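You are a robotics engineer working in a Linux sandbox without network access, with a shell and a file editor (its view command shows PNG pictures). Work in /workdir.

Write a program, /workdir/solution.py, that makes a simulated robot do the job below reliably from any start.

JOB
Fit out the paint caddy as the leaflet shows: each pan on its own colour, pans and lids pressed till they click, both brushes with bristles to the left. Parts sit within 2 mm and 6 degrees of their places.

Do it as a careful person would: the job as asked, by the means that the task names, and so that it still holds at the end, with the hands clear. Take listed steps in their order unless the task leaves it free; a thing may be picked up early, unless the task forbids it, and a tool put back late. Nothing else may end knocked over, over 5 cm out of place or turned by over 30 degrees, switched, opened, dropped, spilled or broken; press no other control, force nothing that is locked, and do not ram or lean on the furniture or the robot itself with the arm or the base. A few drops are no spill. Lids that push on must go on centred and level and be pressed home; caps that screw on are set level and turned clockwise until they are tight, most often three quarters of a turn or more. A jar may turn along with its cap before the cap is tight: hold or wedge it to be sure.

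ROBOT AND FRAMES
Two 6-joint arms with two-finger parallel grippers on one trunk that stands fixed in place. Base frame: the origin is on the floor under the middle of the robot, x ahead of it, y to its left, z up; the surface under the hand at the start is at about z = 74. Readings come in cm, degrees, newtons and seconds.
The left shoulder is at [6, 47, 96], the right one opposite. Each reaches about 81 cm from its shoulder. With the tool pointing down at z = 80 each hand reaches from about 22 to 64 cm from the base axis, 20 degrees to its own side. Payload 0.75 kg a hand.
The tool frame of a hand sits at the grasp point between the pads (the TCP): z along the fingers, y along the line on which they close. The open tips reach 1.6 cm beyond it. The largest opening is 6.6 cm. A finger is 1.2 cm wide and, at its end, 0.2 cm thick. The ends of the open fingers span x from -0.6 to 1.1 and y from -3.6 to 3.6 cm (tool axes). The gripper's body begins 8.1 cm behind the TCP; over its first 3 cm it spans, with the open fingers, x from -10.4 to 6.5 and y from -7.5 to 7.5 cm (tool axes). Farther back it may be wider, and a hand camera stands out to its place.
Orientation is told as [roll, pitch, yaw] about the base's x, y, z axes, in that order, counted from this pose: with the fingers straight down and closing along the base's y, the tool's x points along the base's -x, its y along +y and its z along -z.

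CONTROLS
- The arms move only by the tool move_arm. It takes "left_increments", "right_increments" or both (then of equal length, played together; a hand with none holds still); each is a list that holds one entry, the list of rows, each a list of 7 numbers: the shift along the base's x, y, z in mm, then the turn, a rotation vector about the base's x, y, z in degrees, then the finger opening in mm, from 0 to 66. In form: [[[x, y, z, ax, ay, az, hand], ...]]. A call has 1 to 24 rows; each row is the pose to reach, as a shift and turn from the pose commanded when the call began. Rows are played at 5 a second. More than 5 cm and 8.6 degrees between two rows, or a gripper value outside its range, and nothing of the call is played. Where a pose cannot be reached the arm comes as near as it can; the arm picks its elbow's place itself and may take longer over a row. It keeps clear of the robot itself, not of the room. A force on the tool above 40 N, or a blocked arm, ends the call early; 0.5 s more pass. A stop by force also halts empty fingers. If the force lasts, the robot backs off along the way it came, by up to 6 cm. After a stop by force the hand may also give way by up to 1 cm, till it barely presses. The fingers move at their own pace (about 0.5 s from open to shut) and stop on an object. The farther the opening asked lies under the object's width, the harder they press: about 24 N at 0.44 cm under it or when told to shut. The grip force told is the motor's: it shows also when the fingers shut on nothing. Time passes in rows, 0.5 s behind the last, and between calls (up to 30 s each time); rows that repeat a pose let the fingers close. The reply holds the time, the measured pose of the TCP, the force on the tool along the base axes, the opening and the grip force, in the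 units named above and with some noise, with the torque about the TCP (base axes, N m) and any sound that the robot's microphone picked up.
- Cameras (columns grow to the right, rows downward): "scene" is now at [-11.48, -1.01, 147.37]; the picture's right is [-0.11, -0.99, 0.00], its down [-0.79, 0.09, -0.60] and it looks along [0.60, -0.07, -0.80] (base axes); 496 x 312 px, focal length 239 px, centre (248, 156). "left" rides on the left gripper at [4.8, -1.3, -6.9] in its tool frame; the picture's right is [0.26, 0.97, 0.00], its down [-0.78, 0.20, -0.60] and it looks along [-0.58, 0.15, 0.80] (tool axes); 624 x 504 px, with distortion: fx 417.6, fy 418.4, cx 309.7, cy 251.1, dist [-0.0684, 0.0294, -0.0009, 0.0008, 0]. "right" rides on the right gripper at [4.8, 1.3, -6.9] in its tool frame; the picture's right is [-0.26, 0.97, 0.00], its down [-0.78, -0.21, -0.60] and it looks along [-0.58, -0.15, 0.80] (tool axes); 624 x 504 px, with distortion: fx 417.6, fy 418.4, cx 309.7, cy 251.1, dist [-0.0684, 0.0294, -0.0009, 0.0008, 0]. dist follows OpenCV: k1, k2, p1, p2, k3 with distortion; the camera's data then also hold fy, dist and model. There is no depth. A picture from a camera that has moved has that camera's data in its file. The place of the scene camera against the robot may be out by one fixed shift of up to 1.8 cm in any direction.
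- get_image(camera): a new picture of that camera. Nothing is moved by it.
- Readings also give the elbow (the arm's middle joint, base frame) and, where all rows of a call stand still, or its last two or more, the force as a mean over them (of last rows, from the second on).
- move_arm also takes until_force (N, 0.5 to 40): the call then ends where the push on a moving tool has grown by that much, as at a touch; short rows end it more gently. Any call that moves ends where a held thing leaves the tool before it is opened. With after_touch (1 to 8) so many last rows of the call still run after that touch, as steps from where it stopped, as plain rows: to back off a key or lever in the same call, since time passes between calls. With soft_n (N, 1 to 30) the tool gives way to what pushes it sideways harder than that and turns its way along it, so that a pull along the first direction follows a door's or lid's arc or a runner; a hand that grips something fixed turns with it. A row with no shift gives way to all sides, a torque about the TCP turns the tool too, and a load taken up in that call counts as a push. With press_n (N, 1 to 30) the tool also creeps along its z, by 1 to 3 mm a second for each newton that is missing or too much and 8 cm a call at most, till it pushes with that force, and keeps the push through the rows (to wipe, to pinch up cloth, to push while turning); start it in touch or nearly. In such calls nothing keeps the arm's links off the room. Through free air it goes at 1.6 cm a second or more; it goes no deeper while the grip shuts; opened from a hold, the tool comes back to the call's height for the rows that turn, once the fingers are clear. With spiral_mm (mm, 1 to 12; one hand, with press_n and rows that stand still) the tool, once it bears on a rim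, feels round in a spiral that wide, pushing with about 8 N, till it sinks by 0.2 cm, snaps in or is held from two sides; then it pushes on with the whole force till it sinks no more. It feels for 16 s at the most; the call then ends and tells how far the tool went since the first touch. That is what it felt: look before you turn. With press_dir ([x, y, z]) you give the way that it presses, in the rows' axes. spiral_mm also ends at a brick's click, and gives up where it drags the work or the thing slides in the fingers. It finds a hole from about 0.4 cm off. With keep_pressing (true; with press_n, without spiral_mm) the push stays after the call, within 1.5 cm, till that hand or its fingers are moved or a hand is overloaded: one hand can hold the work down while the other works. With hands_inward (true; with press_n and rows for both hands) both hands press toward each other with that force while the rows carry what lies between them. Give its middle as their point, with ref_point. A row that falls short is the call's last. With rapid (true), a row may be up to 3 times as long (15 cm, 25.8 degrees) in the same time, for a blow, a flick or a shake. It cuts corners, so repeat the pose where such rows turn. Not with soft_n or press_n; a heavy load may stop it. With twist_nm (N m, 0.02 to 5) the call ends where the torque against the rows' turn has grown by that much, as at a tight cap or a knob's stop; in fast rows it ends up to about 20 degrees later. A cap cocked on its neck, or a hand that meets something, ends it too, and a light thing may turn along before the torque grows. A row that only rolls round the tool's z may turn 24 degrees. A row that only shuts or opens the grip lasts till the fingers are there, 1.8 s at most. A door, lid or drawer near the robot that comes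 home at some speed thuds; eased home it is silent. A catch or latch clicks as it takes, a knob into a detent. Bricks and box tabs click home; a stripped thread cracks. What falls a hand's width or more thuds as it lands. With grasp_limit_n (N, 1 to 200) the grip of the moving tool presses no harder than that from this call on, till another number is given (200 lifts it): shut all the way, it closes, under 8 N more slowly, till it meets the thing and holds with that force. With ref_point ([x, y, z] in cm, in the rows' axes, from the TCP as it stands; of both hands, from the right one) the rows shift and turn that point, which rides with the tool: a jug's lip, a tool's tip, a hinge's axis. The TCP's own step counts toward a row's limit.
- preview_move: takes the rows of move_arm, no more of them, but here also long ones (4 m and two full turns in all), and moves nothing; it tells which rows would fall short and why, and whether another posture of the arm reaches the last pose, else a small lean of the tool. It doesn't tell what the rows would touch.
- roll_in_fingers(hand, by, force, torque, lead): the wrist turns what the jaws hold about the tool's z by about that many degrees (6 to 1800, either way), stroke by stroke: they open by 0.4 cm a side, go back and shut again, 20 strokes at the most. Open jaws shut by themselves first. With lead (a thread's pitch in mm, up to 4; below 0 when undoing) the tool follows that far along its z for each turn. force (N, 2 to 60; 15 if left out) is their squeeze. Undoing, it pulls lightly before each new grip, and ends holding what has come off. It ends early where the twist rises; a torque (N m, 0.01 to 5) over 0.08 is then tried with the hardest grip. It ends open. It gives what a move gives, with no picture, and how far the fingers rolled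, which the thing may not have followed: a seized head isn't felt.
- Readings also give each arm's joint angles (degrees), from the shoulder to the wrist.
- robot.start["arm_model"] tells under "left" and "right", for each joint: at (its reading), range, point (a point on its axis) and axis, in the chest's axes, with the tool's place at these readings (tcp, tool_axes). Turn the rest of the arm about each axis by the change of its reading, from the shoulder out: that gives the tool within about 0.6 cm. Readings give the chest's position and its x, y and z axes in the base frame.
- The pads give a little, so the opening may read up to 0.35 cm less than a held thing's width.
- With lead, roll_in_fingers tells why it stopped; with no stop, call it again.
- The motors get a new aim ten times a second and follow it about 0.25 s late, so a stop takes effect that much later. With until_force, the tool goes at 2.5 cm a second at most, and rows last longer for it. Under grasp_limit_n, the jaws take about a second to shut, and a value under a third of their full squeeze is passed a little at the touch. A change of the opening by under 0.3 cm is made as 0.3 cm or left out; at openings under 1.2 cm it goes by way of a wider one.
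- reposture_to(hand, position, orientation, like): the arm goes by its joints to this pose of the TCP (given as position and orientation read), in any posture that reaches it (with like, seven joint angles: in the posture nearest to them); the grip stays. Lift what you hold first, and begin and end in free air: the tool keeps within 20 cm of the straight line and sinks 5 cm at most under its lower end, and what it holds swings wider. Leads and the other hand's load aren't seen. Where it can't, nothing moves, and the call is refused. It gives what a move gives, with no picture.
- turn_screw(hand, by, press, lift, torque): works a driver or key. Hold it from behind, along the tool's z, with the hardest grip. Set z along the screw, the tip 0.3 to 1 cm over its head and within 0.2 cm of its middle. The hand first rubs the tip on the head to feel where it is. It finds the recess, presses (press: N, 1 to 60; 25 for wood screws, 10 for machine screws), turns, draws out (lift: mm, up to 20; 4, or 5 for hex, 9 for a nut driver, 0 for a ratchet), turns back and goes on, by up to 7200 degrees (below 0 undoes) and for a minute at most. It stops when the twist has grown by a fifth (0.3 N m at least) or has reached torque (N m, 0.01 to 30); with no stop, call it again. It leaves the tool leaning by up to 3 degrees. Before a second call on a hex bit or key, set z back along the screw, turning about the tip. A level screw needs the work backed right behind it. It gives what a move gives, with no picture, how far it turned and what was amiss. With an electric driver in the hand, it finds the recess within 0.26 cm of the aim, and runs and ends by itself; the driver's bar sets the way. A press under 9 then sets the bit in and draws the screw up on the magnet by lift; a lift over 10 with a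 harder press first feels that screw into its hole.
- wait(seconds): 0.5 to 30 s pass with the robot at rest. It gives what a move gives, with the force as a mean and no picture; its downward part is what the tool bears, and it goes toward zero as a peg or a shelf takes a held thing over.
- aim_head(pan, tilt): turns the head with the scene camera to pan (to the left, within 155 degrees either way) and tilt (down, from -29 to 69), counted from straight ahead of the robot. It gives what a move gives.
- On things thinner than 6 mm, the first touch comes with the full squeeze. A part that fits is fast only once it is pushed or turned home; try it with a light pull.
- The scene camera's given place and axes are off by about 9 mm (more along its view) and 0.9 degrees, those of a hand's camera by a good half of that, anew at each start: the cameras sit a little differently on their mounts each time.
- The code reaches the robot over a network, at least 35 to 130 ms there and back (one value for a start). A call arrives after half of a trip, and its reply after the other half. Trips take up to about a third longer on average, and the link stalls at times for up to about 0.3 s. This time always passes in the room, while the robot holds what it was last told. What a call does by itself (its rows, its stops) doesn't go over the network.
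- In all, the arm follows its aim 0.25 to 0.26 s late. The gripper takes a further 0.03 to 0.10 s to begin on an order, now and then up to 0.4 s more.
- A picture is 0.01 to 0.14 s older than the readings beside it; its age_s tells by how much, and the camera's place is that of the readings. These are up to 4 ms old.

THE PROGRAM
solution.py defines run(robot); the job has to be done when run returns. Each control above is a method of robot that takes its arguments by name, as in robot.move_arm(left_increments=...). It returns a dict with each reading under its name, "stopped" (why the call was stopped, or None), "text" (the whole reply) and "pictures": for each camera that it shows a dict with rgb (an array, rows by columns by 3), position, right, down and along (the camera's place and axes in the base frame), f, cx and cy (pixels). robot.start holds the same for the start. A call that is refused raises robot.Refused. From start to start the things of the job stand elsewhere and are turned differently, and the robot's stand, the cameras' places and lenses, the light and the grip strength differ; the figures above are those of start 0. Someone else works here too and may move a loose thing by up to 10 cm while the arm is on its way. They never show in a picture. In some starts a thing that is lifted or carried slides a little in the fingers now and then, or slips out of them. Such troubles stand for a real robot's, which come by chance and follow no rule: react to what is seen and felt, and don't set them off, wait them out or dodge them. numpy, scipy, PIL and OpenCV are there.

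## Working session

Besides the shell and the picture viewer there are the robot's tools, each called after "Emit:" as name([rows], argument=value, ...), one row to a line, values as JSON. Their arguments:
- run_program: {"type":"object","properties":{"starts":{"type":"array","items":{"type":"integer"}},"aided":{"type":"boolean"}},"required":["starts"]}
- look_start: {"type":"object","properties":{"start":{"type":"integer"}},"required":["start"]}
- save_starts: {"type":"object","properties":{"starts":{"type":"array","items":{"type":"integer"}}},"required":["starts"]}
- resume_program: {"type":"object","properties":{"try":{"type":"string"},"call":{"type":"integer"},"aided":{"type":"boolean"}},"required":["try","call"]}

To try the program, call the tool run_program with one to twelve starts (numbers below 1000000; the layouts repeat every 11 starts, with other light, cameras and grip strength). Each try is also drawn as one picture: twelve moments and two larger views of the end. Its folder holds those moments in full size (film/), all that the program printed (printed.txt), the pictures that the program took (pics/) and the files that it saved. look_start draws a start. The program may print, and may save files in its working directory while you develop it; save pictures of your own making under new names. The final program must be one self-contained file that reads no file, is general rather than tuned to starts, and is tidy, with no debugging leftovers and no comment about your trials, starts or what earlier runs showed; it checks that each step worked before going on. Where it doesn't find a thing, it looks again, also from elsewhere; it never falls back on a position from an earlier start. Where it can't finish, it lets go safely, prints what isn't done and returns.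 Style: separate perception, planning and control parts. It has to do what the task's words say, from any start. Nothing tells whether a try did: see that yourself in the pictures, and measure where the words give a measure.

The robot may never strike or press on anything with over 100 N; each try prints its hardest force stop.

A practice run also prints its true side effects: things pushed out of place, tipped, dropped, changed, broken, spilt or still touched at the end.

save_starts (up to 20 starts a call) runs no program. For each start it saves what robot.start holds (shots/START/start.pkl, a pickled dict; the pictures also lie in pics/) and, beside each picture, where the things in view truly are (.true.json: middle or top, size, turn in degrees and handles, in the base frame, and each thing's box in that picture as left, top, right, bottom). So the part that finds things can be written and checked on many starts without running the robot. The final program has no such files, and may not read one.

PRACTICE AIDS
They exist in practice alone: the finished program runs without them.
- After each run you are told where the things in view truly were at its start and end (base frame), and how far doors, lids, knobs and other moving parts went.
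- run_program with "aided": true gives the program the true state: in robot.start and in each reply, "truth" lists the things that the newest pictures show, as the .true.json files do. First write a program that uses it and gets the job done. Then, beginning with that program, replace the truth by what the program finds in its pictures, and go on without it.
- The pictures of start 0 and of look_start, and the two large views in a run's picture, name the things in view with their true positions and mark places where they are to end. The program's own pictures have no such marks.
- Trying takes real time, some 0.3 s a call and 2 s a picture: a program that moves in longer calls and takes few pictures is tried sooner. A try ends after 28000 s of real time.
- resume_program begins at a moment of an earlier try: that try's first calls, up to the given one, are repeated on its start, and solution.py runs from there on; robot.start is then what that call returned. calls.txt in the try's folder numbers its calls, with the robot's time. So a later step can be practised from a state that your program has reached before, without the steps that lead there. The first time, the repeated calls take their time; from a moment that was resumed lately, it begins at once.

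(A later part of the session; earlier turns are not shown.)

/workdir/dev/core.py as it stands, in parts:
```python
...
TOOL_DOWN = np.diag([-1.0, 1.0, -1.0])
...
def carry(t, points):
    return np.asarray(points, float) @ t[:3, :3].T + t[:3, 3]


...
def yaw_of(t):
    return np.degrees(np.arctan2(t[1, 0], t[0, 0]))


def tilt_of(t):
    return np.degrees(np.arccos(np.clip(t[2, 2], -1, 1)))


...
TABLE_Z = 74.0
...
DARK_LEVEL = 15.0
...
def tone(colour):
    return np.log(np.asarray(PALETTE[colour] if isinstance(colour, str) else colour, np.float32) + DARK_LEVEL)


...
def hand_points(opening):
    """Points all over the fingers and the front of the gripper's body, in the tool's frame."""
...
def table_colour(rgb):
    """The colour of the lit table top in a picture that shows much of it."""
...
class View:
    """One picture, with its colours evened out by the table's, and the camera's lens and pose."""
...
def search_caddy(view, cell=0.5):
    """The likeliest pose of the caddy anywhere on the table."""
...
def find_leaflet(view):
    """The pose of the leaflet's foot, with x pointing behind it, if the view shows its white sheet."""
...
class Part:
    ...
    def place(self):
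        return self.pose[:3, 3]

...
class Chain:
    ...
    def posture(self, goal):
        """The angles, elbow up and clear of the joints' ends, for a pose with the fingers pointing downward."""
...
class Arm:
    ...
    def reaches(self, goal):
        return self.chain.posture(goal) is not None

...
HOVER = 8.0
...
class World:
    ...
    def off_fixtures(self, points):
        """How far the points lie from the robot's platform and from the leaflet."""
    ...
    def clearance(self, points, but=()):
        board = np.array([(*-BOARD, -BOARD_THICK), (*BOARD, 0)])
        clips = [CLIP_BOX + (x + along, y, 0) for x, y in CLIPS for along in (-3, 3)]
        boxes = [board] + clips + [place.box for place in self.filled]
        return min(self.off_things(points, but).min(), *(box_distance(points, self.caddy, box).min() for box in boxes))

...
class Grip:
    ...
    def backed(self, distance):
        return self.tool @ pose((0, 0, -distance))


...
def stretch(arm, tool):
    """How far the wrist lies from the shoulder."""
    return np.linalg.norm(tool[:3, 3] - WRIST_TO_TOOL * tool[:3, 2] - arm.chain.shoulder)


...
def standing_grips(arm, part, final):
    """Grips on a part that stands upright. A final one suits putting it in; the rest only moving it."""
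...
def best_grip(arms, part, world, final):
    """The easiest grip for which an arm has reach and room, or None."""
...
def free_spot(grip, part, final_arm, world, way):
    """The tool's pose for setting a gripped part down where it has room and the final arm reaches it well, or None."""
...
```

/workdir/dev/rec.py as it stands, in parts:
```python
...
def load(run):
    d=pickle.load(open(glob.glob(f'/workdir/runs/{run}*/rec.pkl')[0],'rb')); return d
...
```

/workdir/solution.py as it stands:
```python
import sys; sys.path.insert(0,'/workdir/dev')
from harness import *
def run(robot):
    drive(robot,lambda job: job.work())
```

View /workdir/tmp/a.png

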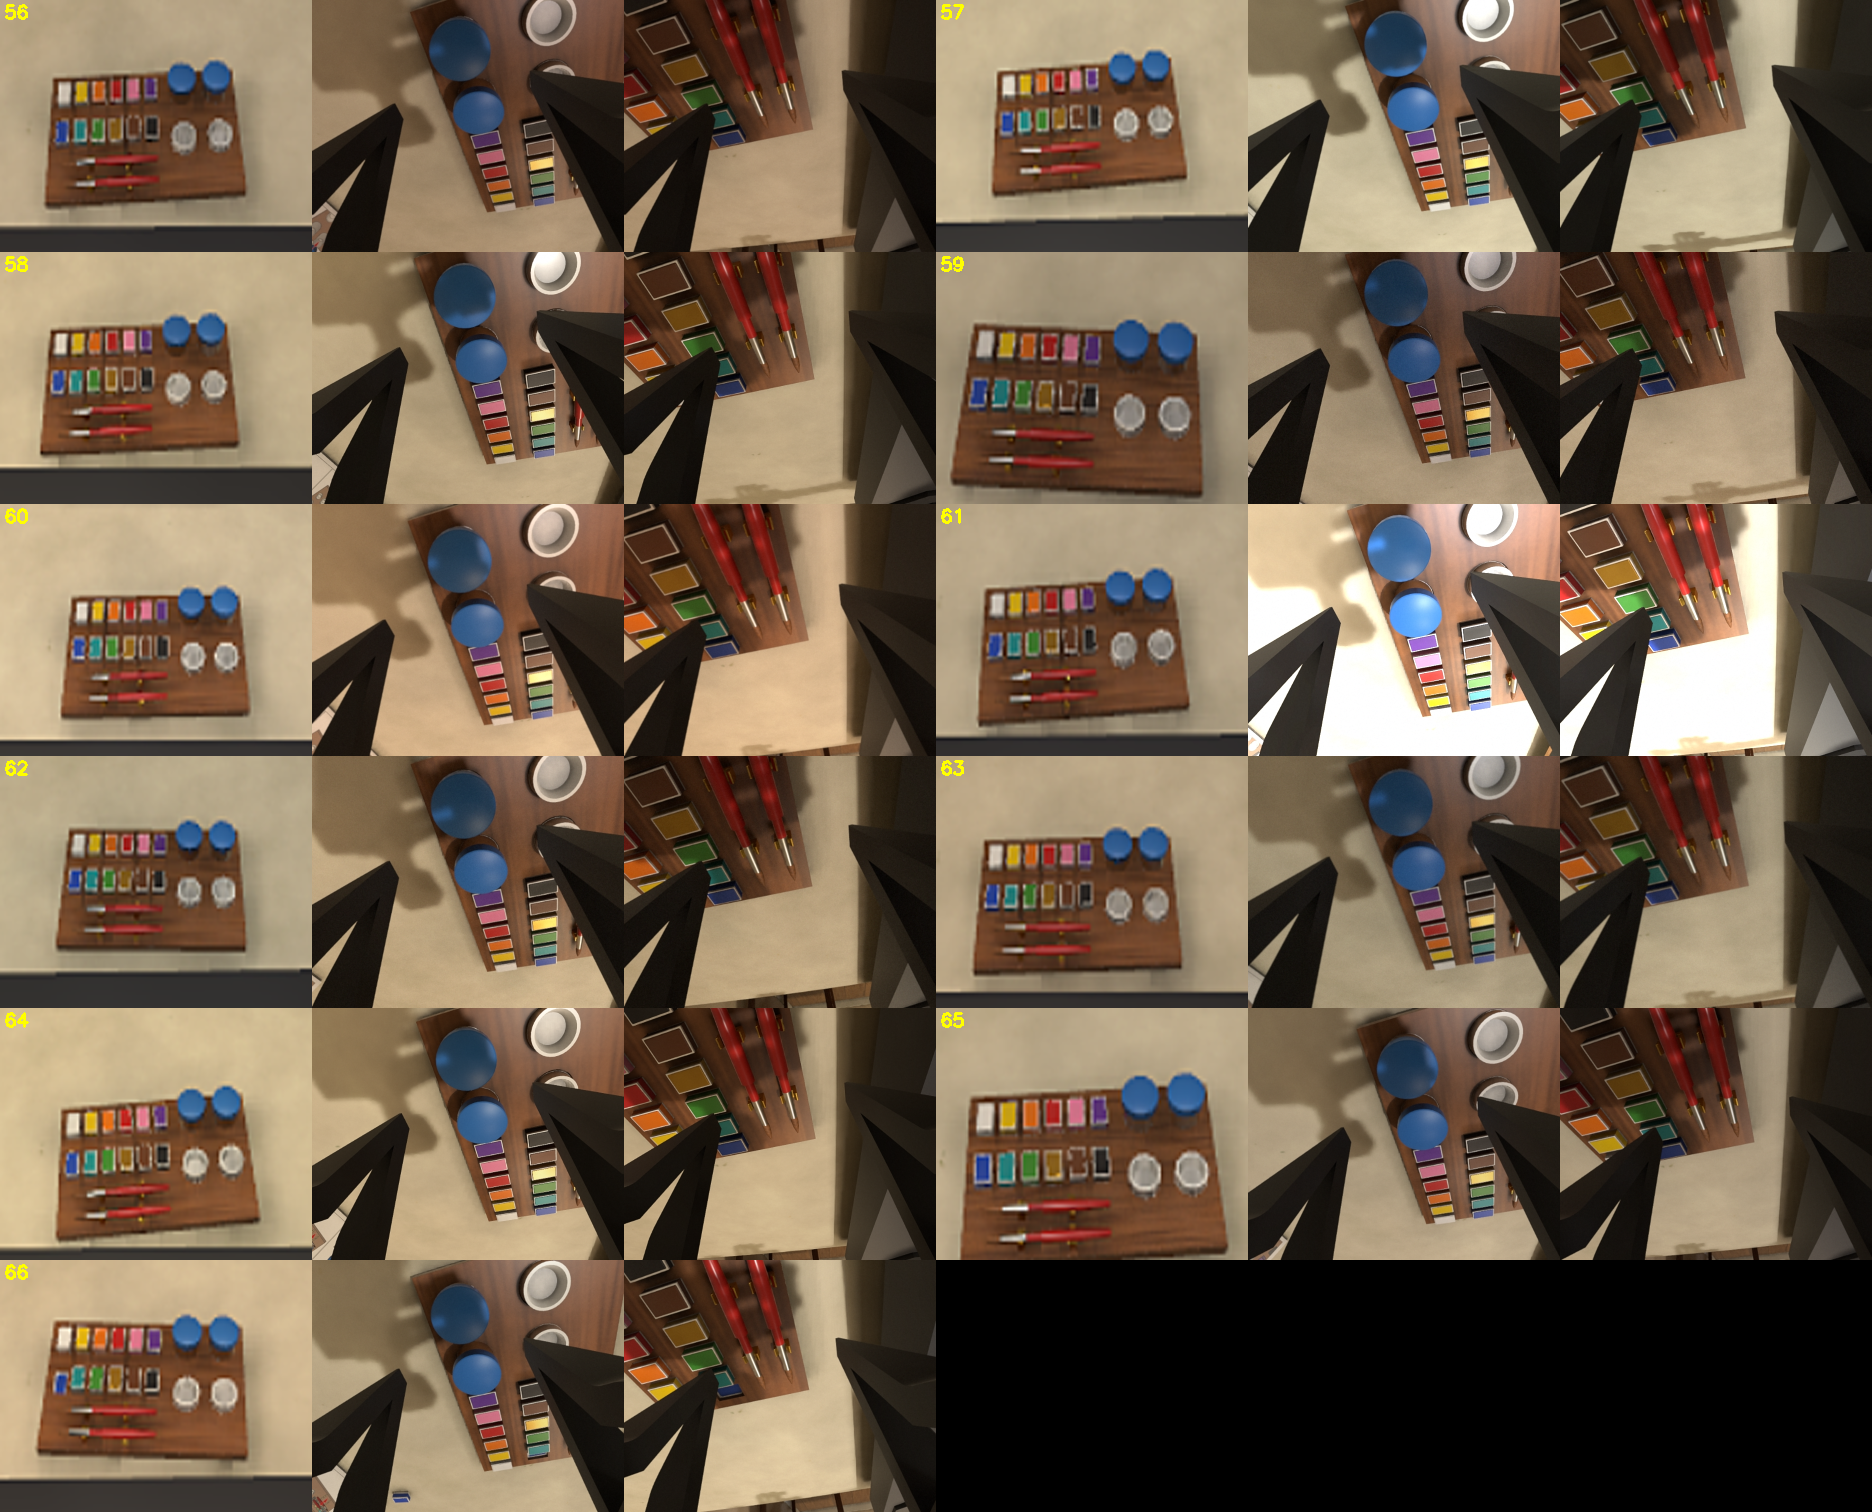

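Emit:
run_program(starts=[66,61,64,65], aided=true)

```text
start 66: the program ran to its end; ended at 865 s after 495 calls; force stops 0; side effects: none; picture: runs/030_start66/film.png
truly, at the start (base frame, cm): paint caddy middle [47.9, -3.4, 75.6], turned -95.0 degrees; steel water cup middle [47.0, -39.6, 75.8], turned -2.0 degrees; china mixing dish middle [48.0, -33.5, 74.9], turned 165.0 degrees; pocket brush middle [70.1, -23.8, 76.0], turned -178.0 degrees; steel water cup middle [48.1, -24.9, 75.8], turned 90.0 degrees; china mixing dish middle [53.0, -48.3, 74.9], turned 135.0 degrees; pocket brush middle [74.5, -23.5, 76.0], turned -178.0 degrees; white paint pan middle [46.8, 34.5, 74.8], turned -165.0 degrees; yellow paint pan middle [34.7, 33.8, 74.8], turned 124.0 degrees; orange paint pan middle [55.4, 21.3, 74.8], turned -80.0 degrees; red paint pan middle [47.8, 18.9, 74.8], turned 125.0 degrees; pink paint pan middle [48.4, 43.7, 74.8], turned -109.0 degrees; purple paint pan middle [37.7, 25.8, 74.8], turned 96.0 degrees; blue paint pan middle [63.0, 24.0, 74.8], turned -102.0 degrees; teal paint pan middle [54.1, 37.0, 74.8], turned 131.0 degrees; green paint pan middle [40.9, 20.0, 74.8], turned -86.0 degrees
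truly, at the end (base frame, cm): paint caddy middle [34.2, 3.0, 75.6], turned -92.0 degrees; china mixing dish middle [32.3, -3.4, 76.2], turned -165.0 degrees; pocket brush middle [29.8, 8.6, 76.9], turned 178.0 degrees; china mixing dish middle [32.0, -9.2, 76.2], turned 180.0 degrees; pocket brush middle [26.7, 8.7, 76.9], turned 178.0 degrees; white paint pan middle [40.6, 16.1, 76.1], turned 88.0 degrees; yellow paint pan middle [40.5, 13.2, 76.1], turned 88.0 degrees; orange paint pan middle [40.4, 10.3, 76.1], turned -91.0 degrees; red paint pan middle [40.3, 7.4, 76.1], turned 88.0 degrees; pink paint pan middle [40.2, 4.5, 76.1], turned 88.0 degrees; purple paint pan middle [40.1, 1.6, 76.1], turned 88.0 degrees; blue paint pan middle [63.0, 24.0, 74.8], turned -102.0 degrees; teal paint pan middle [34.5, 13.4, 76.1], turned 88.0 degrees; green paint pan middle [34.4, 10.5, 76.1], turned -92.0 degrees; gold paint pan middle [34.3, 7.6, 76.1], turned -92.0 degrees; brown paint pan middle [34.2, 4.7, 76.1], turned 88.0 degrees
Trying again: the fingers did not close on the caddy
Giving up: no blue can be taken where it lies
Not done: blue

start 61: the program ran to its end; ended at 1411 s after 827 calls; force stops 0; side effects: none; picture: runs/030_start61/film.png
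truly, at the start (base frame, cm): paint caddy middle [55.3, 1.0, 75.6], turned -6.0 degrees; steel water cup middle [67.1, -38.9, 75.8], turned 162.0 degrees; china mixing dish middle [66.1, -26.3, 74.9], turned 137.0 degrees; pocket brush middle [72.0, -26.4, 76.0], turned 177.0 degrees; steel water cup middle [56.1, -18.6, 75.8], turned 78.0 degrees; china mixing dish middle [64.0, -48.1, 74.9], turned -113.0 degrees; pocket brush middle [76.4, -26.5, 76.0], turned 177.0 degrees; white paint pan middle [43.5, 47.1, 74.8], turned 145.0 degrees; yellow paint pan middle [32.9, 33.0, 74.8], turned -106.0 degrees; orange paint pan middle [53.7, 30.4, 74.8], turned -123.0 degrees; red paint pan middle [59.4, 18.9, 74.8], turned 108.0 degrees; pink paint pan middle [62.9, 45.6, 74.8], turned 74.0 degrees; purple paint pan middle [32.1, 12.5, 74.8], turned 28.0 degrees; blue paint pan middle [53.9, 21.5, 74.8], turned 94.0 degrees; teal paint pan middle [63.9, 27.2, 74.8], turned 139.0 degrees; green paint pan middle [39.1, 24.6, 74.8], turned 71.0 degrees
truly, at the end (base frame, cm): paint caddy middle [33.3, 2.7, 75.6], turned -87.0 degrees; china mixing dish middle [32.1, -9.6, 76.2], turned 177.0 degrees; pocket brush middle [28.4, 8.1, 76.9], turned -177.0 degrees; steel water cup middle [39.3, -3.4, 77.1], turned 128.0 degrees; china mixing dish middle [31.8, -3.7, 76.2], turned -66.0 degrees; pocket brush middle [25.3, 7.9, 76.9], turned -178.0 degrees; white paint pan middle [38.6, 16.2, 76.1], turned 92.0 degrees; yellow paint pan middle [38.8, 13.3, 76.1], turned -88.0 degrees; orange paint pan middle [38.9, 10.4, 76.1], turned 93.0 degrees; red paint pan middle [39.0, 7.5, 76.1], turned 93.0 degrees; pink paint pan middle [39.2, 4.6, 76.1], turned -88.0 degrees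; purple paint pan middle [39.3, 1.7, 76.1], turned -87.0 degrees; blue paint pan middle [32.7, 16.0, 76.1], turned 93.0 degrees; teal paint pan middle [32.8, 13.1, 76.1], turned 93.0 degrees; green paint pan middle [32.9, 10.2, 76.1], turned 92.0 degrees; gold paint pan middle [33.0, 7.3, 76.1], turned -88.0 degrees
Trying again: a part is not where it was
Trying again: the caddy is not where it was
Trying again: the caddy is not where it was
Trying again: the caddy is not where it was
Trying again: a part is not where it was
Trying again: a part is not where it was
The caddy is fitted out.

start 64: the program ran to its end; ended at 856 s after 507 calls; force stops 0; side effects: none; picture: runs/030_start64/film.png
truly, at the start (base frame, cm): paint caddy middle [43.9, -6.1, 75.6], turned 5.0 degrees; steel water cup middle [41.8, -47.2, 75.8], turned -104.0 degrees; china mixing dish middle [34.3, -41.7, 74.9], turned 108.0 degrees; pocket brush middle [64.4, -33.0, 76.0], turned 156.0 degrees; steel water cup middle [51.6, -33.1, 75.8], turned -165.0 degrees; china mixing dish middle [31.5, -28.7, 74.9], turned -88.0 degrees; pocket brush middle [68.5, -34.7, 76.0], turned 156.0 degrees; white paint pan middle [45.9, 39.9, 74.8], turned 176.0 degrees; yellow paint pan middle [29.8, 27.1, 74.8], turned -109.0 degrees; orange paint pan middle [55.6, 22.0, 74.8], turned 152.0 degrees; red paint pan middle [43.7, 9.3, 74.8], turned 23.0 degrees; pink paint pan middle [52.6, 40.2, 74.8], turned -37.0 degrees; purple paint pan middle [49.2, 15.7, 74.8], turned 163.0 degrees; blue paint pan middle [40.2, 16.8, 74.8], turned 0.0 degrees; teal paint pan middle [66.6, 32.6, 74.8], turned 106.0 degrees; green paint pan middle [43.4, 27.2, 74.8], turned 5.0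 degrees
truly, at the end (base frame, cm): paint caddy middle [33.1, 1.8, 75.6], turned -87.0 degrees; china mixing dish middle [31.7, -4.7, 76.2], turned -155.0 degrees; pocket brush middle [28.1, 7.1, 76.9], turned -177.0 degrees; china mixing dish middle [32.0, -10.4, 76.2], turned -73.0 degrees; pocket brush middle [25.2, 6.9, 76.9], turned -177.0 degrees; white paint pan middle [38.2, 15.4, 76.1], turned 93.0 degrees; yellow paint pan middle [38.4, 12.5, 76.1], turned -87.0 degrees; orange paint pan middle [38.6, 9.6, 76.1], turned 93.0 degrees; red paint pan middle [38.7, 6.7, 76.1], turned 93.0 degrees; pink paint pan middle [38.9, 3.8, 76.1], turned -86.0 degrees; purple paint pan middle [39.1, 0.9, 76.1], turned 93.0 degrees; blue paint pan middle [32.2, 15.1, 76.1], turned -87.0 degrees; teal paint pan middle [32.4, 12.2, 76.1], turned -87.0 degrees; green paint pan middle [32.6, 9.3, 76.1], turned -86.0 degrees; gold paint pan middle [32.7, 6.4, 76.1], turned -86.0 degrees; brown paint pan middle [32.9, 3.5, 76.1], turned 93.0 degrees
The caddy is fitted out.

start 65: the program ran to its end; ended at 948 s after 560 calls; force stops 0; side effects: none; picture: runs/030_start65/film.png
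truly, at the start (base frame, cm): paint caddy middle [51.3, -2.5, 75.6], turned -2.0 degrees; steel water cup middle [41.4, -35.2, 75.8], turned -26.0 degrees; china mixing dish middle [28.3, -28.6, 74.9], turned 115.0 degrees; pocket brush middle [61.0, -35.0, 76.0], turned -172.0 degrees; steel water cup middle [66.6, -20.1, 75.8], turned 33.0 degrees; china mixing dish middle [75.0, -36.2, 74.9], turned -142.0 degrees; pocket brush middle [65.3, -34.3, 76.0], turned -172.0 degrees; white paint pan middle [53.2, 48.4, 74.8], turned -40.0 degrees; yellow paint pan middle [34.3, 32.1, 74.8], turned 162.0 degrees; orange paint pan middle [57.1, 30.4, 74.8], turned -132.0 degrees; red paint pan middle [55.6, 12.4, 74.8], turned -79.0 degrees; pink paint pan middle [56.2, 40.4, 74.8], turned 120.0 degrees; purple paint pan middle [41.6, 18.6, 74.8], turned 22.0 degrees; blue paint pan middle [51.0, 25.1, 74.8], turned -29.0 degrees; teal paint pan middle [74.1, 27.9, 74.8], turned -62.0 degrees; green paint pan middle [36.0, 14.8, 74.8], turned -43.0 degrees
truly, at the end (base frame, cm): paint caddy middle [33.7, 2.3, 75.6], turned -90.0 degrees; steel water cup middle [39.5, -4.1, 77.1], turned 0.0 degrees; china mixing dish middle [32.0, -4.1, 76.2], turned -164.0 degrees; pocket brush middle [29.0, 7.7, 76.9], turned 1.0 degrees; steel water cup middle [39.6, -9.9, 77.1], turned 102.0 degrees; china mixing dish middle [32.1, -9.9, 76.2], turned -76.0 degrees; pocket brush middle [26.0, 7.7, 76.9], turned 180.0 degrees; white paint pan middle [39.6, 15.6, 76.1], turned -89.0 degrees; yellow paint pan middle [39.6, 12.7, 76.1], turned 90.0 degrees; orange paint pan middle [39.6, 9.8, 76.1], turned 90.0 degrees; red paint pan middle [39.6, 6.9, 76.1], turned -90.0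 degrees; pink paint pan middle [39.6, 4.0, 76.1], turned 90.0 degrees; purple paint pan middle [39.6, 1.1, 76.1], turned 90.0 degrees; blue paint pan middle [33.6, 15.6, 76.1], turned -90.0 degrees; teal paint pan middle [33.6, 12.7, 76.1], turned 90.0 degrees; green paint pan middle [33.6, 9.8, 76.1], turned -90.0 degrees
Trying again: the right arm was stopped in row 19 (right hand): the held thing left the tool; the commanded pose is now the measured one
The caddy is fitted out.
```

```bash
cd /workdir; cp tmp/solution_029.py solution.py; cat dev/rec.py | head -80; grep -n -i "blue\|gather\|survey" runs/030_start66/trace.txt | head -40; ls runs/030_start66
```

```text
"""dev only: logging robot wrapper, view store, checkpoints"""
import sys,time,pickle,json,glob,os; sys.path.insert(0,'/workdir/dev')
import core
from core import *
cv2.setNumThreads(1)
np.set_printoptions(precision=2,suppress=True,linewidth=220)
def extra(o): return [x for x in o['text'].split('\n') if x and not x.startswith(('t:','left_','right_','chest','head','left joints','right joints'))]
class Rec:
    now=None
    def __init__(s,robot,first=0): s.r=robot; s.start=robot.start; s.Refused=robot.Refused; s.log=[]; s.views=[]; s.n=first; s.tag=''; s.known={}; s.last=robot.start; Rec.now=s; s.note(robot.start)
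    def note(s,o):
        if 'truth' in o: s.truth=o['truth']
        for t in o.get('truth',[]): s.known[(t['name'],round(t['centre'][0]),round(t['centre'][1]))]=t
    def __getattr__(s,n):
        if n.startswith('__') or n=='truth': raise AttributeError(n)
        def f(**kw):
            t=time.time(); o=getattr(s.r,n)(**kw); s.n+=1; s.note(o); s.last=o
            s.log.append((s.n,n,kw,{k:v for k,v in o.items() if k!='pictures'},time.time()-t)); 
            if n=='get_image': s.pic=o['pictures'][kw['camera']]
            return o
        return f
    def save(s,**more): pickle.dump(dict(log=s.log,views=s.views,known=list(s.known.values()),start={k:v for k,v in s.start.items() if k!='pictures'},**more),open('rec.pkl','wb'))
_look=Arm.look
def look(self):
    v=_look(self); r=Rec.now
    if r:
        v.index=r.n
        r.views.append(dict(index=r.n,tag=r.tag,side=self.side,pose=v.pose,tool=v.tool,width=self.width,white=self.white,read_angles=self.read_angles,margin=self.finger_margin,truth=r.last.get('truth'),
            pic={k:x for k,x in r.pic.items() if k!='rgb'},jpg=cv2.imencode('.png',r.pic['rgb'])[1]))
    return v
Arm.look=look
def load(run):
    d=pickle.load(open(glob.glob(f'/workdir/runs/{run}*/rec.pkl')[0],'rb')); return d
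def view_of(d):
    v=View(dict(d['pic'],rgb=cv2.imdecode(d['jpg'],1)),d['white']); v.__dict__.update({k:d[k] for k in('index','tag','side','pose','tool','width','read_angles','truth')})
    for hull in finger_hulls(v.width): v.blank(carry(v.tool,hull),d['margin'])
    return v
def kind_of(t):
    n=t['name']
    return 'lid' if 'lid' in n else 'cup' if 'cup' in n else 'dish' if 'dish' in n else 'brush' if 'brush' in n else n.split()[0] if 'pan' in n else 'caddy' if 'caddy' in n else None
1:[18] gather_sights left n6 cost 15 split 0 (48.52,-3.61,75.80,-95.0) truth [([47.9, -3.4], -95.0)] [ 0.1   0.03 -0.32  0.64 -1.82  2.87]
2:[33] gather_sights right n13 cost 30 split 0 (48.04,-3.75,75.80,-95.7) truth [([47.9, -3.4], -95.0)] [ 0.62  0.02 -0.3   0.64 -1.82  2.84 -0.94 -0.18  0.2   1.14  0.86 -1.81]
3:[38] gather_sights left n15 cost 38 split 0 (48.04,-3.75,75.80,-95.7) truth [([47.9, -3.4], -95.0)] [ 0.6   0.01 -0.32  0.68 -1.79  2.81 -0.95 -0.18  0.2   1.14  0.86 -1.81]
4:[54] survey left 12 parts; off [('cup', -2), ('brush', -2), ('dish', -2), ('lid', -2)]
5:[75] survey right 21 parts; off [('gold', 1)]
75:[211] seek_fallen blue [63.5  23.19 74.  ] -> blue [63.54 23.09 74.  ] tilt 0 yaw 78 s1.00 perched False T[([63.0, 24.0, 74.8], 74.0, 0)]
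76:[213] seek_fallen blue [63.54 23.09 74.  ] -> blue [63.59 23.18 74.  ] tilt 0 yaw 78 s1.00 perched False T[([63.0, 24.0, 74.8], 74.0, 0)]
77:[215] seek_fallen blue [63.59 23.18 74.  ] -> blue [63.52 23.15 74.  ] tilt 0 yaw 78 s1.00 perched False T[([63.0, 24.0, 74.8], 74.0, 0)]
78:[217] seek_fallen blue [63.52 23.15 74.  ] -> blue [63.52 23.08 74.  ] tilt 0 yaw 78 s1.00 perched False T[([63.0, 24.0, 74.8], 74.0, 0)]
79:[219] seek_fallen blue [63.52 23.08 74.  ] -> blue [63.57 23.13 74.  ] tilt 0 yaw 78 s1.00 perched False T[([63.0, 24.0, 74.8], 74.0, 0)]
80:[219] fill TROUBLE no blue can be taken where it lies
calls.txt
ck_done0.pkl
ck_done1.pkl
ck_done10.pkl
ck_done11.pkl
ck_done12.pkl
ck_done13.pkl
ck_done14.pkl
ck_done15.pkl
ck_done16.pkl
ck_done17.pkl
ck_done18.pkl
ck_done19.pkl
ck_done2.pkl
ck_done3.pkl
ck_done4.pkl
ck_done5.pkl
ck_done6.pkl
ck_done7.pkl
ck_done8.pkl
ck_done9.pkl
ck_held0.pkl
ck_held1.pkl
ck_held10.pkl
ck_held11.pkl
ck_held12.pkl
ck_held13.pkl
ck_held14.pkl
ck_held15.pkl
ck_held16.pkl
ck_held17.pkl
ck_held18.pkl
ck_held19.pkl
ck_held2.pkl
ck_held3.pkl
ck_held4.pkl
ck_held5.pkl
ck_held7.pkl
ck_held8.pkl
ck_held9.pkl
ck_home.pkl
ck_stock.pkl
film
film.png
pics
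printed.txt
rec.pkl
solution.py
trace.txt
```

```bash
cd /workdir; cat > tmp/g1.py <<'EOF'
import sys; sys.path.insert(0,'/workdir/dev')
from rec import *
n,job=pickle.load(open('/workdir/runs/030_start66/ck_done5.pkl','rb'))
w=job.world; print('leaflet',w.leaflet[:3,3],yaw_of(w.leaflet))
part=[p for p in w.parts if p.kind=='blue'][0]; print(part.place,yaw_of(part.pose))
print([(p.kind,p.place[:2].round(1)) for p in w.parts])
arm=job.hands['left'].arm; print(arm.chain.shoulder)
for g in standing_grips(arm,part,False):
    st=stretch(arm,g.tool)
    if st>61: continue
    pts=hand_points(g.opening)
    room=[w.clearance(carry(g.backed(b),pts),[part]) for b in (0,1.5,4,HOVER)]
    fx=[w.off_fixtures(carry(g.backed(b),pts)).min() for b in (0,1.5,4,HOVER)]
    print(f'yaw {yaw_of(g.tool[:3,:3]@TOOL_DOWN):.0f} lean {tilt_of(g.tool@np.diag([1,-1,-1,1])):.0f} skew {g.skew} st {st:.1f} room {np.round(room,1)} fix {np.round(fx,1)} low {carry(g.tool,pts)[:,2].min()-TABLE_Z:.2f} body {carry(g.tool, pts[pts[:, 2] < -3])[:, 2].min() - TABLE_Z - 0.5:.1f} post {arm.chain.posture(g.tool) is not None} hov {arm.reaches(g.backed(HOVER))}')
g=best_grip([arm],part,w,False); print(g and (g.cost,g.skew)); print(g and free_spot(g,part,arm,w,[w.caddy]))
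EOF
python3 tmp/g1.py
```

```text
leaflet [66.5  5.8 74. ] 10.13473365877348
[63.5  23.19 74.  ] 77.77980789178426
[('black', array([57.9, 27.6])), ('lid', array([ 56.8, -34. ])), ('cup', array([ 48. , -25.2])), ('brush', array([ 70.2, -24.3])), ('brush', array([ 74.7, -24.1])), ('dish', array([ 52.6, -48.6])), ('dish', array([ 47.8, -33.8])), ('cup', array([ 46.7, -39.9])), ('lid', array([ 29.6, -32.8])), ('teal', array([54.9, 36.4])), ('blue', array([63.5, 23.2])), ('gold', array([62.9, 13.4])), ('brown', array([39.7, 49.1])), ('green', array([46.6, 25.5]))]
[ 6.02 47.   96.01]
yaw 86 lean 20 skew 8 st 60.3 room [-1.  -1.  -1.   0.1] fix [-1.  -1.  -1.   0.1] low 0.55 body 4.5 post False hov False
yaw 93 lean 10 skew 15 st 60.6 room [-1.  -1.  -1.   0.7] fix [-1.  -1.  -1.   0.7] low 0.62 body 5.0 post False hov False
yaw 93 lean 20 skew 15 st 59.4 room [-1.  -1.  -1.   0.4] fix [-1.  -1.  -1.   0.4] low 0.55 body 4.5 post True hov True
yaw 99 lean 10 skew 21 st 60.2 room [-1.  -1.  -1.   0.9] fix [-1.  -1.  -1.   0.9] low 0.62 body 5.0 post False hov False
yaw 99 lean 20 skew 21 st 58.7 room [-1.  -1.  -1.   0.6] fix [-1.  -1.  -1.   0.6] low 0.55 body 4.5 post True hov True
yaw 168 lean 10 skew 0 st 58.3 room [-1.  -0.9  0.7  3.2] fix [-1.  -0.9  0.7  3.2] low 0.62 body 5.0 post False hov False
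yaw 168 lean 20 skew 0 st 54.8 room [-1.  -0.7  1.1  4.1] fix [-1.  -0.7  1.1  4.1] low 0.55 body 4.5 post True hov True
yaw 160 lean 10 skew 8 st 58.2 room [-1.  -1.   0.4  2.9] fix [-1.  -1.   0.4  2.9] low 0.62 body 5.0 post False hov False
yaw 160 lean 20 skew 8 st 54.7 room [-1.  -0.9  0.9  3.8] fix [-1.  -0.9  0.9  3.8] low 0.55 body 4.5 post False hov False
yaw 176 lean 10 skew 8 st 58.4 room [-1.  -0.7  0.9  3.4] fix [-1.  -0.7  0.9  3.4] low 0.62 body 5.0 post True hov True
yaw 176 lean 20 skew 8 st 55.1 room [-1.  -0.5  1.4  4.4] fix [-1.  -0.5  1.4  4.4] low 0.55 body 4.5 post True hov True
yaw 153 lean 10 skew 15 st 58.2 room [-1.  -1.   0.   2.5] fix [-1.  -1.   0.   2.5] low 0.62 body 5.0 post False hov False
yaw 153 lean 20 skew 15 st 54.7 room [-1.  -1.   0.7  3.5] fix [-1.  -1.   0.7  3.5] low 0.55 body 4.5 post False hov False
yaw -177 lean 10 skew 15 st 58.6 room [-1.  -0.5  1.1  3.7] fix [-1.  -0.5  1.1  3.7] low 0.62 body 5.0 post True hov True
yaw -177 lean 20 skew 15 st 55.5 room [-1.  -0.3  1.6  4.7] fix [-1.  -0.3  1.6  4.7] low 0.55 body 4.5 post True hov True
yaw 147 lean 10 skew 21 st 58.3 room [-1.  -1.  -0.3  2.1] fix [-1.  -1.  -0.3  2.1] low 0.62 body 5.0 post False hov False
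yaw 147 lean 20 skew 21 st 54.8 room [-1.  -1.   0.5  3.2] fix [-1.  -1.   0.5  3.2] low 0.55 body 4.5 post True hov True
yaw -171 lean 10 skew 21 st 58.8 room [-1.  -0.3  1.3  3.9] fix [-1.  -0.3  1.3  3.9] low 0.62 body 5.0 post True hov True
yaw -171 lean 20 skew 21 st 55.9 room [-1.  -0.1  1.8  4.9] fix [-1.  -0.1  1.8  4.9] low 0.55 body 4.5 post True hov True
yaw -94 lean 15 skew 8 st 60.8 room [-1.  -1.  -1.   0.3] fix [-1.  -1.  -1.   0.3] low 0.54 body 4.6 post False hov False
yaw -94 lean 21 skew 8 st 60.3 room [-1. -1. -1. -0.] fix [-1. -1. -1. -0.] low 0.48 body 4.3 post False hov False
yaw -94 lean 26 skew 8 st 60.0 room [-1.  -1.  -1.  -0.3] fix [-1.  -1.  -1.  -0.3] low 0.44 body 4.0 post False hov True
yaw -94 lean 30 skew 8 st 59.8 room [-1.  -1.  -1.  -0.5] fix [-1.  -1.  -1.  -0.5] low 0.40 body 3.7 post False hov True
yaw -94 lean 34 skew 8 st 59.7 room [-1.  -1.  -1.  -0.5] fix [-1.  -1.  -1.  -0.5] low 0.36 body 3.0 post False hov True
yaw -94 lean 38 skew 8 st 59.6 room [-1.  -1.  -1.  -0.5] fix [-1.  -1.  -1.  -0.5] low 0.33 body 2.4 post False hov True
yaw -94 lean 41 skew 8 st 59.6 room [-1.  -1.  -1.  -0.4] fix [-1.  -1.  -1.  -0.4] low 0.31 body 1.9 post False hov True
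yaw -94 lean 44 skew 8 st 59.5 room [-1.  -1.  -1.  -0.1] fix [-1.  -1.  -1.  -0.1] low 0.28 body 1.4 post False hov True
yaw -87 lean 15 skew 15 st 60.2 room [-1.  -1.  -1.   0.5] fix [-1.  -1.  -1.   0.5] low 0.54 body 4.6 post False hov False
yaw -87 lean 21 skew 15 st 59.5 room [-1.  -1.  -1.   0.3] fix [-1.  -1.  -1.   0.3] low 0.48 body 4.3 post True hov True
yaw -87 lean 26 skew 15 st 58.9 room [-1.  -1.  -1.   0.1] fix [-1.  -1.  -1.   0.1] low 0.44 body 4.0 post True hov True
yaw -87 lean 30 skew 15 st 58.6 room [-1.  -1.  -1.   0.1] fix [-1.  -1.  -1.   0.1] low 0.40 body 3.7 post True hov True
yaw -87 lean 34 skew 15 st 58.3 room [-1.  -1.  -1.   0.1] fix [-1.  -1.  -1.   0.1] low 0.36 body 3.0 post True hov True
yaw -87 lean 38 skew 15 st 58.0 room [-1.  -1.  -1.   0.1] fix [-1.  -1.  -1.   0.1] low 0.33 body 2.4 post True hov True
yaw -87 lean 41 skew 15 st 57.9 room [-1.  -1.  -1.   0.2] fix [-1.  -1.  -1.   0.2] low 0.31 body 1.9 post True hov True
yaw -87 lean 44 skew 15 st 57.8 room [-1.  -1.  -1.   0.4] fix [-1.  -1.  -1.   0.4] low 0.28 body 1.4 post True hov True
yaw -81 lean 8 skew 21 st 60.9 room [-1.  -1.  -1.   0.9] fix [-1.  -1.  -1.   0.9] low 0.62 body 5.0 post False hov False
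yaw -81 lean 15 skew 21 st 59.7 room [-1.  -1.  -1.   0.7] fix [-1.  -1.  -1.   0.7] low 0.54 body 4.6 post False hov True
yaw -81 lean 21 skew 21 st 58.7 room [-1.  -1.  -1.   0.6] fix [-1.  -1.  -1.   0.6] low 0.48 body 4.3 post True hov True
yaw -81 lean 26 skew 21 st 58.1 room [-1.  -1.  -1.   0.5] fix [-1.  -1.  -1.   0.5] low 0.44 body 4.0 post True hov True
yaw -81 lean 30 skew 21 st 57.6 room [-1.  -1.  -1.   0.5] fix [-1.  -1.  -1.   0.5] low 0.40 body 3.7 post True hov True
yaw -81 lean 34 skew 21 st 57.1 room [-1.  -1.  -1.   0.5] fix [-1.  -1.  -1.   0.5] low 0.36 body 3.0 post True hov True
yaw -81 lean 38 skew 21 st 56.8 room [-1.  -1.  -1.   0.5] fix [-1.  -1.  -1.   0.5] low 0.33 body 2.4 post True hov True
yaw -81 lean 41 skew 21 st 56.5 room [-1.  -1.  -1.   0.7] fix [-1.  -1.  -1.   0.7] low 0.31 body 1.9 post True hov True
yaw -81 lean 44 skew 21 st 56.3 room [-1.  -1.  -1.   0.9] fix [-1.  -1.  -1.   0.9] low 0.28 body 1.4 post True hov True
yaw -12 lean 8 skew 0 st 59.6 room [-1.  -1.  -1.  -0.1] fix [-1.  -1.  -1.  -0.1] low 0.62 body 5.0 post True hov True
yaw -12 lean 15 skew 0 st 57.1 room [-1.  -1.  -0.   2.3] fix [-1.  -1.  -0.   2.3] low 0.54 body 4.6 post True hov True
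yaw -12 lean 21 skew 0 st 55.0 room [-1.  -0.6  1.3  4.3] fix [-1.  -0.6  1.3  4.3] low 0.48 body 4.3 post True hov True
yaw -12 lean 26 skew 0 st 53.3 room [-1.  -0.5  1.5  4.7] fix [-1.  -0.5  1.5  4.7] low 0.44 body 4.0 post True hov True
yaw -12 lean 30 skew 0 st 52.1 room [-1.  -0.5  1.6  4.9] fix [-1.  -0.5  1.6  4.9] low 0.40 body 3.7 post True hov True
yaw -12 lean 34 skew 0 st 50.9 room [-1.  -0.4  1.7  5.2] fix [-1.  -0.4  1.7  5.2] low 0.36 body 3.0 post True hov True
yaw -12 lean 38 skew 0 st 49.8 room [-1.  -0.4  1.9  5.1] fix [-1.  -0.4  1.9  5.4] low 0.33 body 2.4 post True hov True
yaw -12 lean 41 skew 0 st 49.0 room [-1.  -0.3  1.9  4.8] fix [-1.  -0.3  1.9  5.5] low 0.31 body 1.9 post True hov True
yaw -12 lean 44 skew 0 st 48.3 room [-1.  -0.3  2.   4.5] fix [-1.  -0.3  2.   5.7] low 0.28 body 1.4 post True hov True
yaw -20 lean 8 skew 8 st 59.6 room [-1.  -1.  -1.  -0.6] fix [-1.  -1.  -1.  -0.6] low 0.62 body 5.0 post True hov True
yaw -20 lean 15 skew 8 st 57.0 room [-1.  -1.  -1.   1.6] fix [-1.  -1.  -1.   1.6] low 0.54 body 4.6 post True hov True
yaw -20 lean 21 skew 8 st 54.9 room [-1.  -1.   0.5  3.5] fix [-1.  -1.   0.5  3.5] low 0.48 body 4.3 post True hov True
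yaw -20 lean 26 skew 8 st 53.2 room [-1.  -0.8  1.2  4.3] fix [-1.  -0.8  1.2  4.3] low 0.44 body 4.0 post True hov True
yaw -20 lean 30 skew 8 st 51.9 room [-1.  -0.7  1.3  4.5] fix [-1.  -0.7  1.3  4.5] low 0.40 body 3.7 post True hov True
yaw -20 lean 34 skew 8 st 50.7 room [-1.  -0.6  1.4  4.8] fix [-1.  -0.6  1.4  4.8] low 0.36 body 3.0 post True hov True
yaw -20 lean 38 skew 8 st 49.5 room [-1.  -0.6  1.5  5. ] fix [-1.  -0.6  1.5  5. ] low 0.33 body 2.4 post True hov True
yaw -20 lean 41 skew 8 st 48.7 room [-1.  -0.6  1.6  4.8] fix [-1.  -0.6  1.6  5.1] low 0.31 body 1.9 post False hov False
yaw -20 lean 44 skew 8 st 48.0 room [-1.  -0.5  1.7  4.5] fix [-1.  -0.5  1.7  5.2] low 0.28 body 1.4 post False hov False
yaw -4 lean 8 skew 8 st 59.7 room [-1.  -1.  -1.   0.8] fix [-1.  -1.  -1.   0.8] low 0.62 body 5.0 post True hov True
yaw -4 lean 15 skew 8 st 57.3 room [-1.  -1.   0.4  3.2] fix [-1.  -1.   0.4  3.2] low 0.54 body 4.6 post True hov True
yaw -4 lean 21 skew 8 st 55.3 room [-1.  -0.4  1.5  4.6] fix [-1.  -0.4  1.5  4.6] low 0.48 body 4.3 post True hov True
yaw -4 lean 26 skew 8 st 53.7 room [-1.  -0.3  1.7  5. ] fix [-1.  -0.3  1.7  5. ] low 0.44 body 4.0 post True hov True
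yaw -4 lean 30 skew 8 st 52.5 room [-1.  -0.2  1.9  5.3] fix [-1.  -0.2  1.9  5.3] low 0.40 body 3.7 post True hov True
yaw -4 lean 34 skew 8 st 51.4 room [-1.  -0.2  2.   5.5] fix [-1.  -0.2  2.   5.6] low 0.36 body 3.0 post True hov True
yaw -4 lean 38 skew 8 st 50.3 room [-1.  -0.1  2.2  5.2] fix [-1.  -0.1  2.2  5.8] low 0.33 body 2.4 post True hov True
yaw -4 lean 41 skew 8 st 49.6 room [-1.  -0.1  2.2  4.9] fix [-1.  -0.1  2.2  5.9] low 0.31 body 1.9 post True hov True
yaw -4 lean 44 skew 8 st 48.9 room [-1.  -0.   2.3  4.6] fix [-1.  -0.   2.3  6.1] low 0.28 body 1.4 post True hov True
yaw -27 lean 8 skew 15 st 59.6 room [-1.  -1.  -1.  -0.8] fix [-1.  -1.  -1.  -0.8] low 0.62 body 5.0 post True hov True
yaw -27 lean 15 skew 15 st 57.0 room [-1.  -1.  -1.   1.2] fix [-1.  -1.  -1.   1.2] low 0.54 body 4.6 post True hov True
yaw -27 lean 21 skew 15 st 54.9 room [-1.  -1.   0.1  2.9] fix [-1.  -1.   0.1  2.9] low 0.48 body 4.3 post True hov True
yaw -27 lean 26 skew 15 st 53.2 room [-1.  -0.9  0.9  3.9] fix [-1.  -0.9  0.9  3.9] low 0.44 body 4.0 post True hov True
yaw -27 lean 30 skew 15 st 51.9 room [-1.  -0.9  1.1  4.2] fix [-1.  -0.9  1.1  4.2] low 0.40 body 3.7 post True hov True
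yaw -27 lean 34 skew 15 st 50.7 room [-1.  -0.8  1.2  4.4] fix [-1.  -0.8  1.2  4.4] low 0.36 body 3.0 post True hov True
yaw -27 lean 38 skew 15 st 49.6 room [-1.  -0.8  1.2  4.6] fix [-1.  -0.8  1.2  4.6] low 0.33 body 2.4 post True hov True
yaw -27 lean 41 skew 15 st 48.8 room [-1.  -0.8  1.3  4.7] fix [-1.  -0.8  1.3  4.7] low 0.31 body 1.9 post False hov False
yaw -27 lean 44 skew 15 st 48.0 room [-1.  -0.7  1.3  4.5] fix [-1.  -0.7  1.3  4.8] low 0.28 body 1.4 post False hov False
yaw 3 lean 8 skew 15 st 59.8 room [-1.  -1.  -1.   1.3] fix [-1.  -1.  -1.   1.3] low 0.62 body 5.0 post False hov True
yaw 3 lean 15 skew 15 st 57.5 room [-1.  -0.8  1.   3.7] fix [-1.  -0.8  1.   3.7] low 0.54 body 4.6 post True hov True
yaw 3 lean 21 skew 15 st 55.7 room [-1.  -0.2  1.8  4.9] fix [-1.  -0.2  1.8  4.9] low 0.48 body 4.3 post True hov True
yaw 3 lean 26 skew 15 st 54.2 room [-1.  -0.1  2.   5.3] fix [-1.  -0.1  2.   5.3] low 0.44 body 4.0 post True hov True
yaw 3 lean 30 skew 15 st 53.1 room [-1.  -0.   2.1  5.6] fix [-1.  -0.   2.1  5.6] low 0.40 body 3.7 post True hov True
yaw 3 lean 34 skew 15 st 52.0 room [-1.   0.   2.3  5.6] fix [-1.   0.   2.3  5.9] low 0.36 body 3.0 post True hov True
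yaw 3 lean 38 skew 15 st 51.0 room [-1.   0.1  2.4  5.3] fix [-1.   0.1  2.4  6.1] low 0.33 body 2.4 post True hov True
yaw 3 lean 41 skew 15 st 50.4 room [-1.   0.1  2.5  5.1] fix [-1.   0.1  2.5  6.2] low 0.31 body 1.9 post True hov True
yaw 3 lean 44 skew 15 st 49.7 room [-1.   0.2  2.4  4.8] fix [-1.   0.2  2.6  6.4] low 0.28 body 1.4 post True hov True
yaw -33 lean 8 skew 21 st 59.6 room [-1.  -1.  -1.  -0.8] fix [-1.  -1.  -1.  -0.8] low 0.62 body 5.0 post True hov True
yaw -33 lean 15 skew 21 st 57.1 room [-1.  -1.  -1.   1.1] fix [-1.  -1.  -1.   1.1] low 0.54 body 4.6 post True hov True
yaw -33 lean 21 skew 21 st 55.0 room [-1.  -1.  -0.2  2.6] fix [-1.  -1.  -0.2  2.6] low 0.48 body 4.3 post True hov True
yaw -33 lean 26 skew 21 st 53.4 room [-1.  -1.   0.7  3.6] fix [-1.  -1.   0.7  3.6] low 0.44 body 4.0 post True hov True
yaw -33 lean 30 skew 21 st 52.1 room [-1.  -1.   0.8  3.8] fix [-1.  -1.   0.8  3.8] low 0.40 body 3.7 post True hov True
yaw -33 lean 34 skew 21 st 50.9 room [-1.  -1.   0.9  4. ] fix [-1.  -1.   0.9  4. ] low 0.36 body 3.0 post True hov True
yaw -33 lean 38 skew 21 st 49.8 room [-1.  -1.   1.   4.2] fix [-1.  -1.   1.   4.2] low 0.33 body 2.4 post True hov True
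yaw -33 lean 41 skew 21 st 49.0 room [-1.  -0.9  1.   4.4] fix [-1.  -0.9  1.   4.4] low 0.31 body 1.9 post True hov True
yaw -33 lean 44 skew 21 st 48.3 room [-1.  -0.9  1.1  4.5] fix [-1.  -0.9  1.1  4.5] low 0.28 body 1.4 post True hov True
yaw 9 lean 8 skew 21 st 60.0 room [-1.  -1.  -0.8  1.6] fix [-1.  -1.  -0.8  1.6] low 0.62 body 5.0 post False hov True
yaw 9 lean 15 skew 21 st 57.8 room [-1.  -0.5  1.2  4.1] fix [-1.  -0.5  1.2  4.1] low 0.54 body 4.6 post True hov True
yaw 9 lean 21 skew 21 st 56.1 room [-1.   0.   1.9  5.1] fix [-1.   0.   1.9  5.1] low 0.48 body 4.3 post True hov True
yaw 9 lean 26 skew 21 st 54.7 room [-1.   0.1  2.2  5.5] fix [-1.   0.1  2.2  5.5] low 0.44 body 4.0 post True hov True
yaw 9 lean 30 skew 21 st 53.7 room [-1.   0.2  2.3  5.8] fix [-1.   0.2  2.3  5.8] low 0.40 body 3.7 post True hov True
yaw 9 lean 34 skew 21 st 52.7 room [-1.   0.2  2.5  5.8] fix [-1.   0.2  2.5  6.1] low 0.36 body 3.0 post True hov True
yaw 9 lean 38 skew 21 st 51.8 room [-1.   0.3  2.6  5.5] fix [-1.   0.3  2.6  6.3] low 0.33 body 2.4 post True hov True
yaw 9 lean 41 skew 21 st 51.2 room [-1.   0.3  2.7  5.3] fix [-1.   0.3  2.7  6.5] low 0.31 body 1.9 post True hov True
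yaw 9 lean 44 skew 21 st 50.6 room [-1.   0.4  2.5  5.1] fix [-1.   0.4  2.8  6.6] low 0.28 body 1.4 post True hov True
None
None/workdir/tmp/g1.py:3: DeprecationWarning: Pickle, copy, and deepcopy support will be removed from itertools in Python 3.14.
  n,job=pickle.load(open('/workdir/runs/030_start66/ck_done5.pkl','rb'))
```

```bash
cd /workdir; cat > tmp/g2.py <<'EOF'
import sys; sys.path.insert(0,'/workdir/dev')
from rec import *
def pic(p):
    j=json.load(open(p[:-4]+'.json')); j['rgb']=cv2.imread(p)[...,::-1].copy(); return j
res={}; ims=[]
for d in sorted(glob.glob('/workdir/runs/02[5-9]_start*')):
    st=int(d.split('start')[1]); ps=sorted(glob.glob(d+'/pics/*_scene.png'))
    if len(ps)<2: continue
    p=pic(ps[1]); v=View(p,table_colour(p['rgb'])); L=find_leaflet(v); c=search_caddy(v)
    res.setdefault(st%11,[]).append((st,None if L is None else (round(L[0,3],1),round(L[1,3],1),round(yaw_of(L),1))))
    if d.split('/')[-1].startswith('029'):
        red, _, blue = np.moveaxis(np.log(v.smooth + DARK_LEVEL) - tone("table"), -1, 0)
        white = cv2.morphologyEx(((blue - red > 0.04) & (blue > 0.05)).astype(np.uint8), cv2.MORPH_CLOSE, np.ones((3, 3)))
        im=p['rgb'][...,::-1].copy(); a=im[15:135,150:350]; b=np.dstack([white*255]*3)[15:135,150:350]
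        ims.append(cv2.resize(np.vstack([a,b]),None,fx=1.55,fy=1.55))
for k in sorted(res): print(k,[(s,tuple(map(float,l)) if l else l) for s,l in res[k]])
ims.append(ims[0]*0); cv2.imwrite('/workdir/tmp/a.png',np.vstack([np.hstack(ims[:6]),np.hstack(ims[6:])]))
EOF
python3 tmp/g2.py
```

```text
0 [(44, (70.8, 5.8, -2.1)), (55, (67.3, 7.2, -1.9)), (0, (68.1, 7.6, -1.8)), (66, (67.5, 7.6, 10.1))]
1 [(45, (72.1, 1.9, -1.2)), (1, (69.4, -0.2, 0.8)), (56, (71.4, 2.5, 1.1))]
2 [(46, (74.5, 12.6, -4.7)), (2, (79.8, 12.3, -4.4)), (57, (75.5, 11.2, -1.2))]
3 [(36, (70.5, 15.4, 2.1)), (47, (68.6, 16.7, 3.1)), (58, (70.9, 18.5, -0.1))]
4 [(48, (74.9, 9.3, 1.0)), (59, (75.7, 11.4, -0.8))]
5 [(49, (68.1, 9.6, -4.0)), (5, (68.9, 9.0, -2.9)), (60, (64.1, 9.1, -2.1))]
6 [(50, (73.9, 6.0, -2.8)), (61, (75.1, 6.9, -2.2))]
7 [(51, (76.0, -4.5, -1.0)), (62, (76.4, -4.0, 0.0))]
8 [(41, (70.0, 10.9, 4.3)), (52, (76.8, 12.1, 4.7)), (63, (72.5, 12.0, 4.3))]
9 [(53, (65.7, 6.7, 4.7)), (64, (65.1, 6.0, 5.1))]
10 [(54, (74.0, 2.1, 3.1)), (65, (70.7, 0.1, 1.6))]
```

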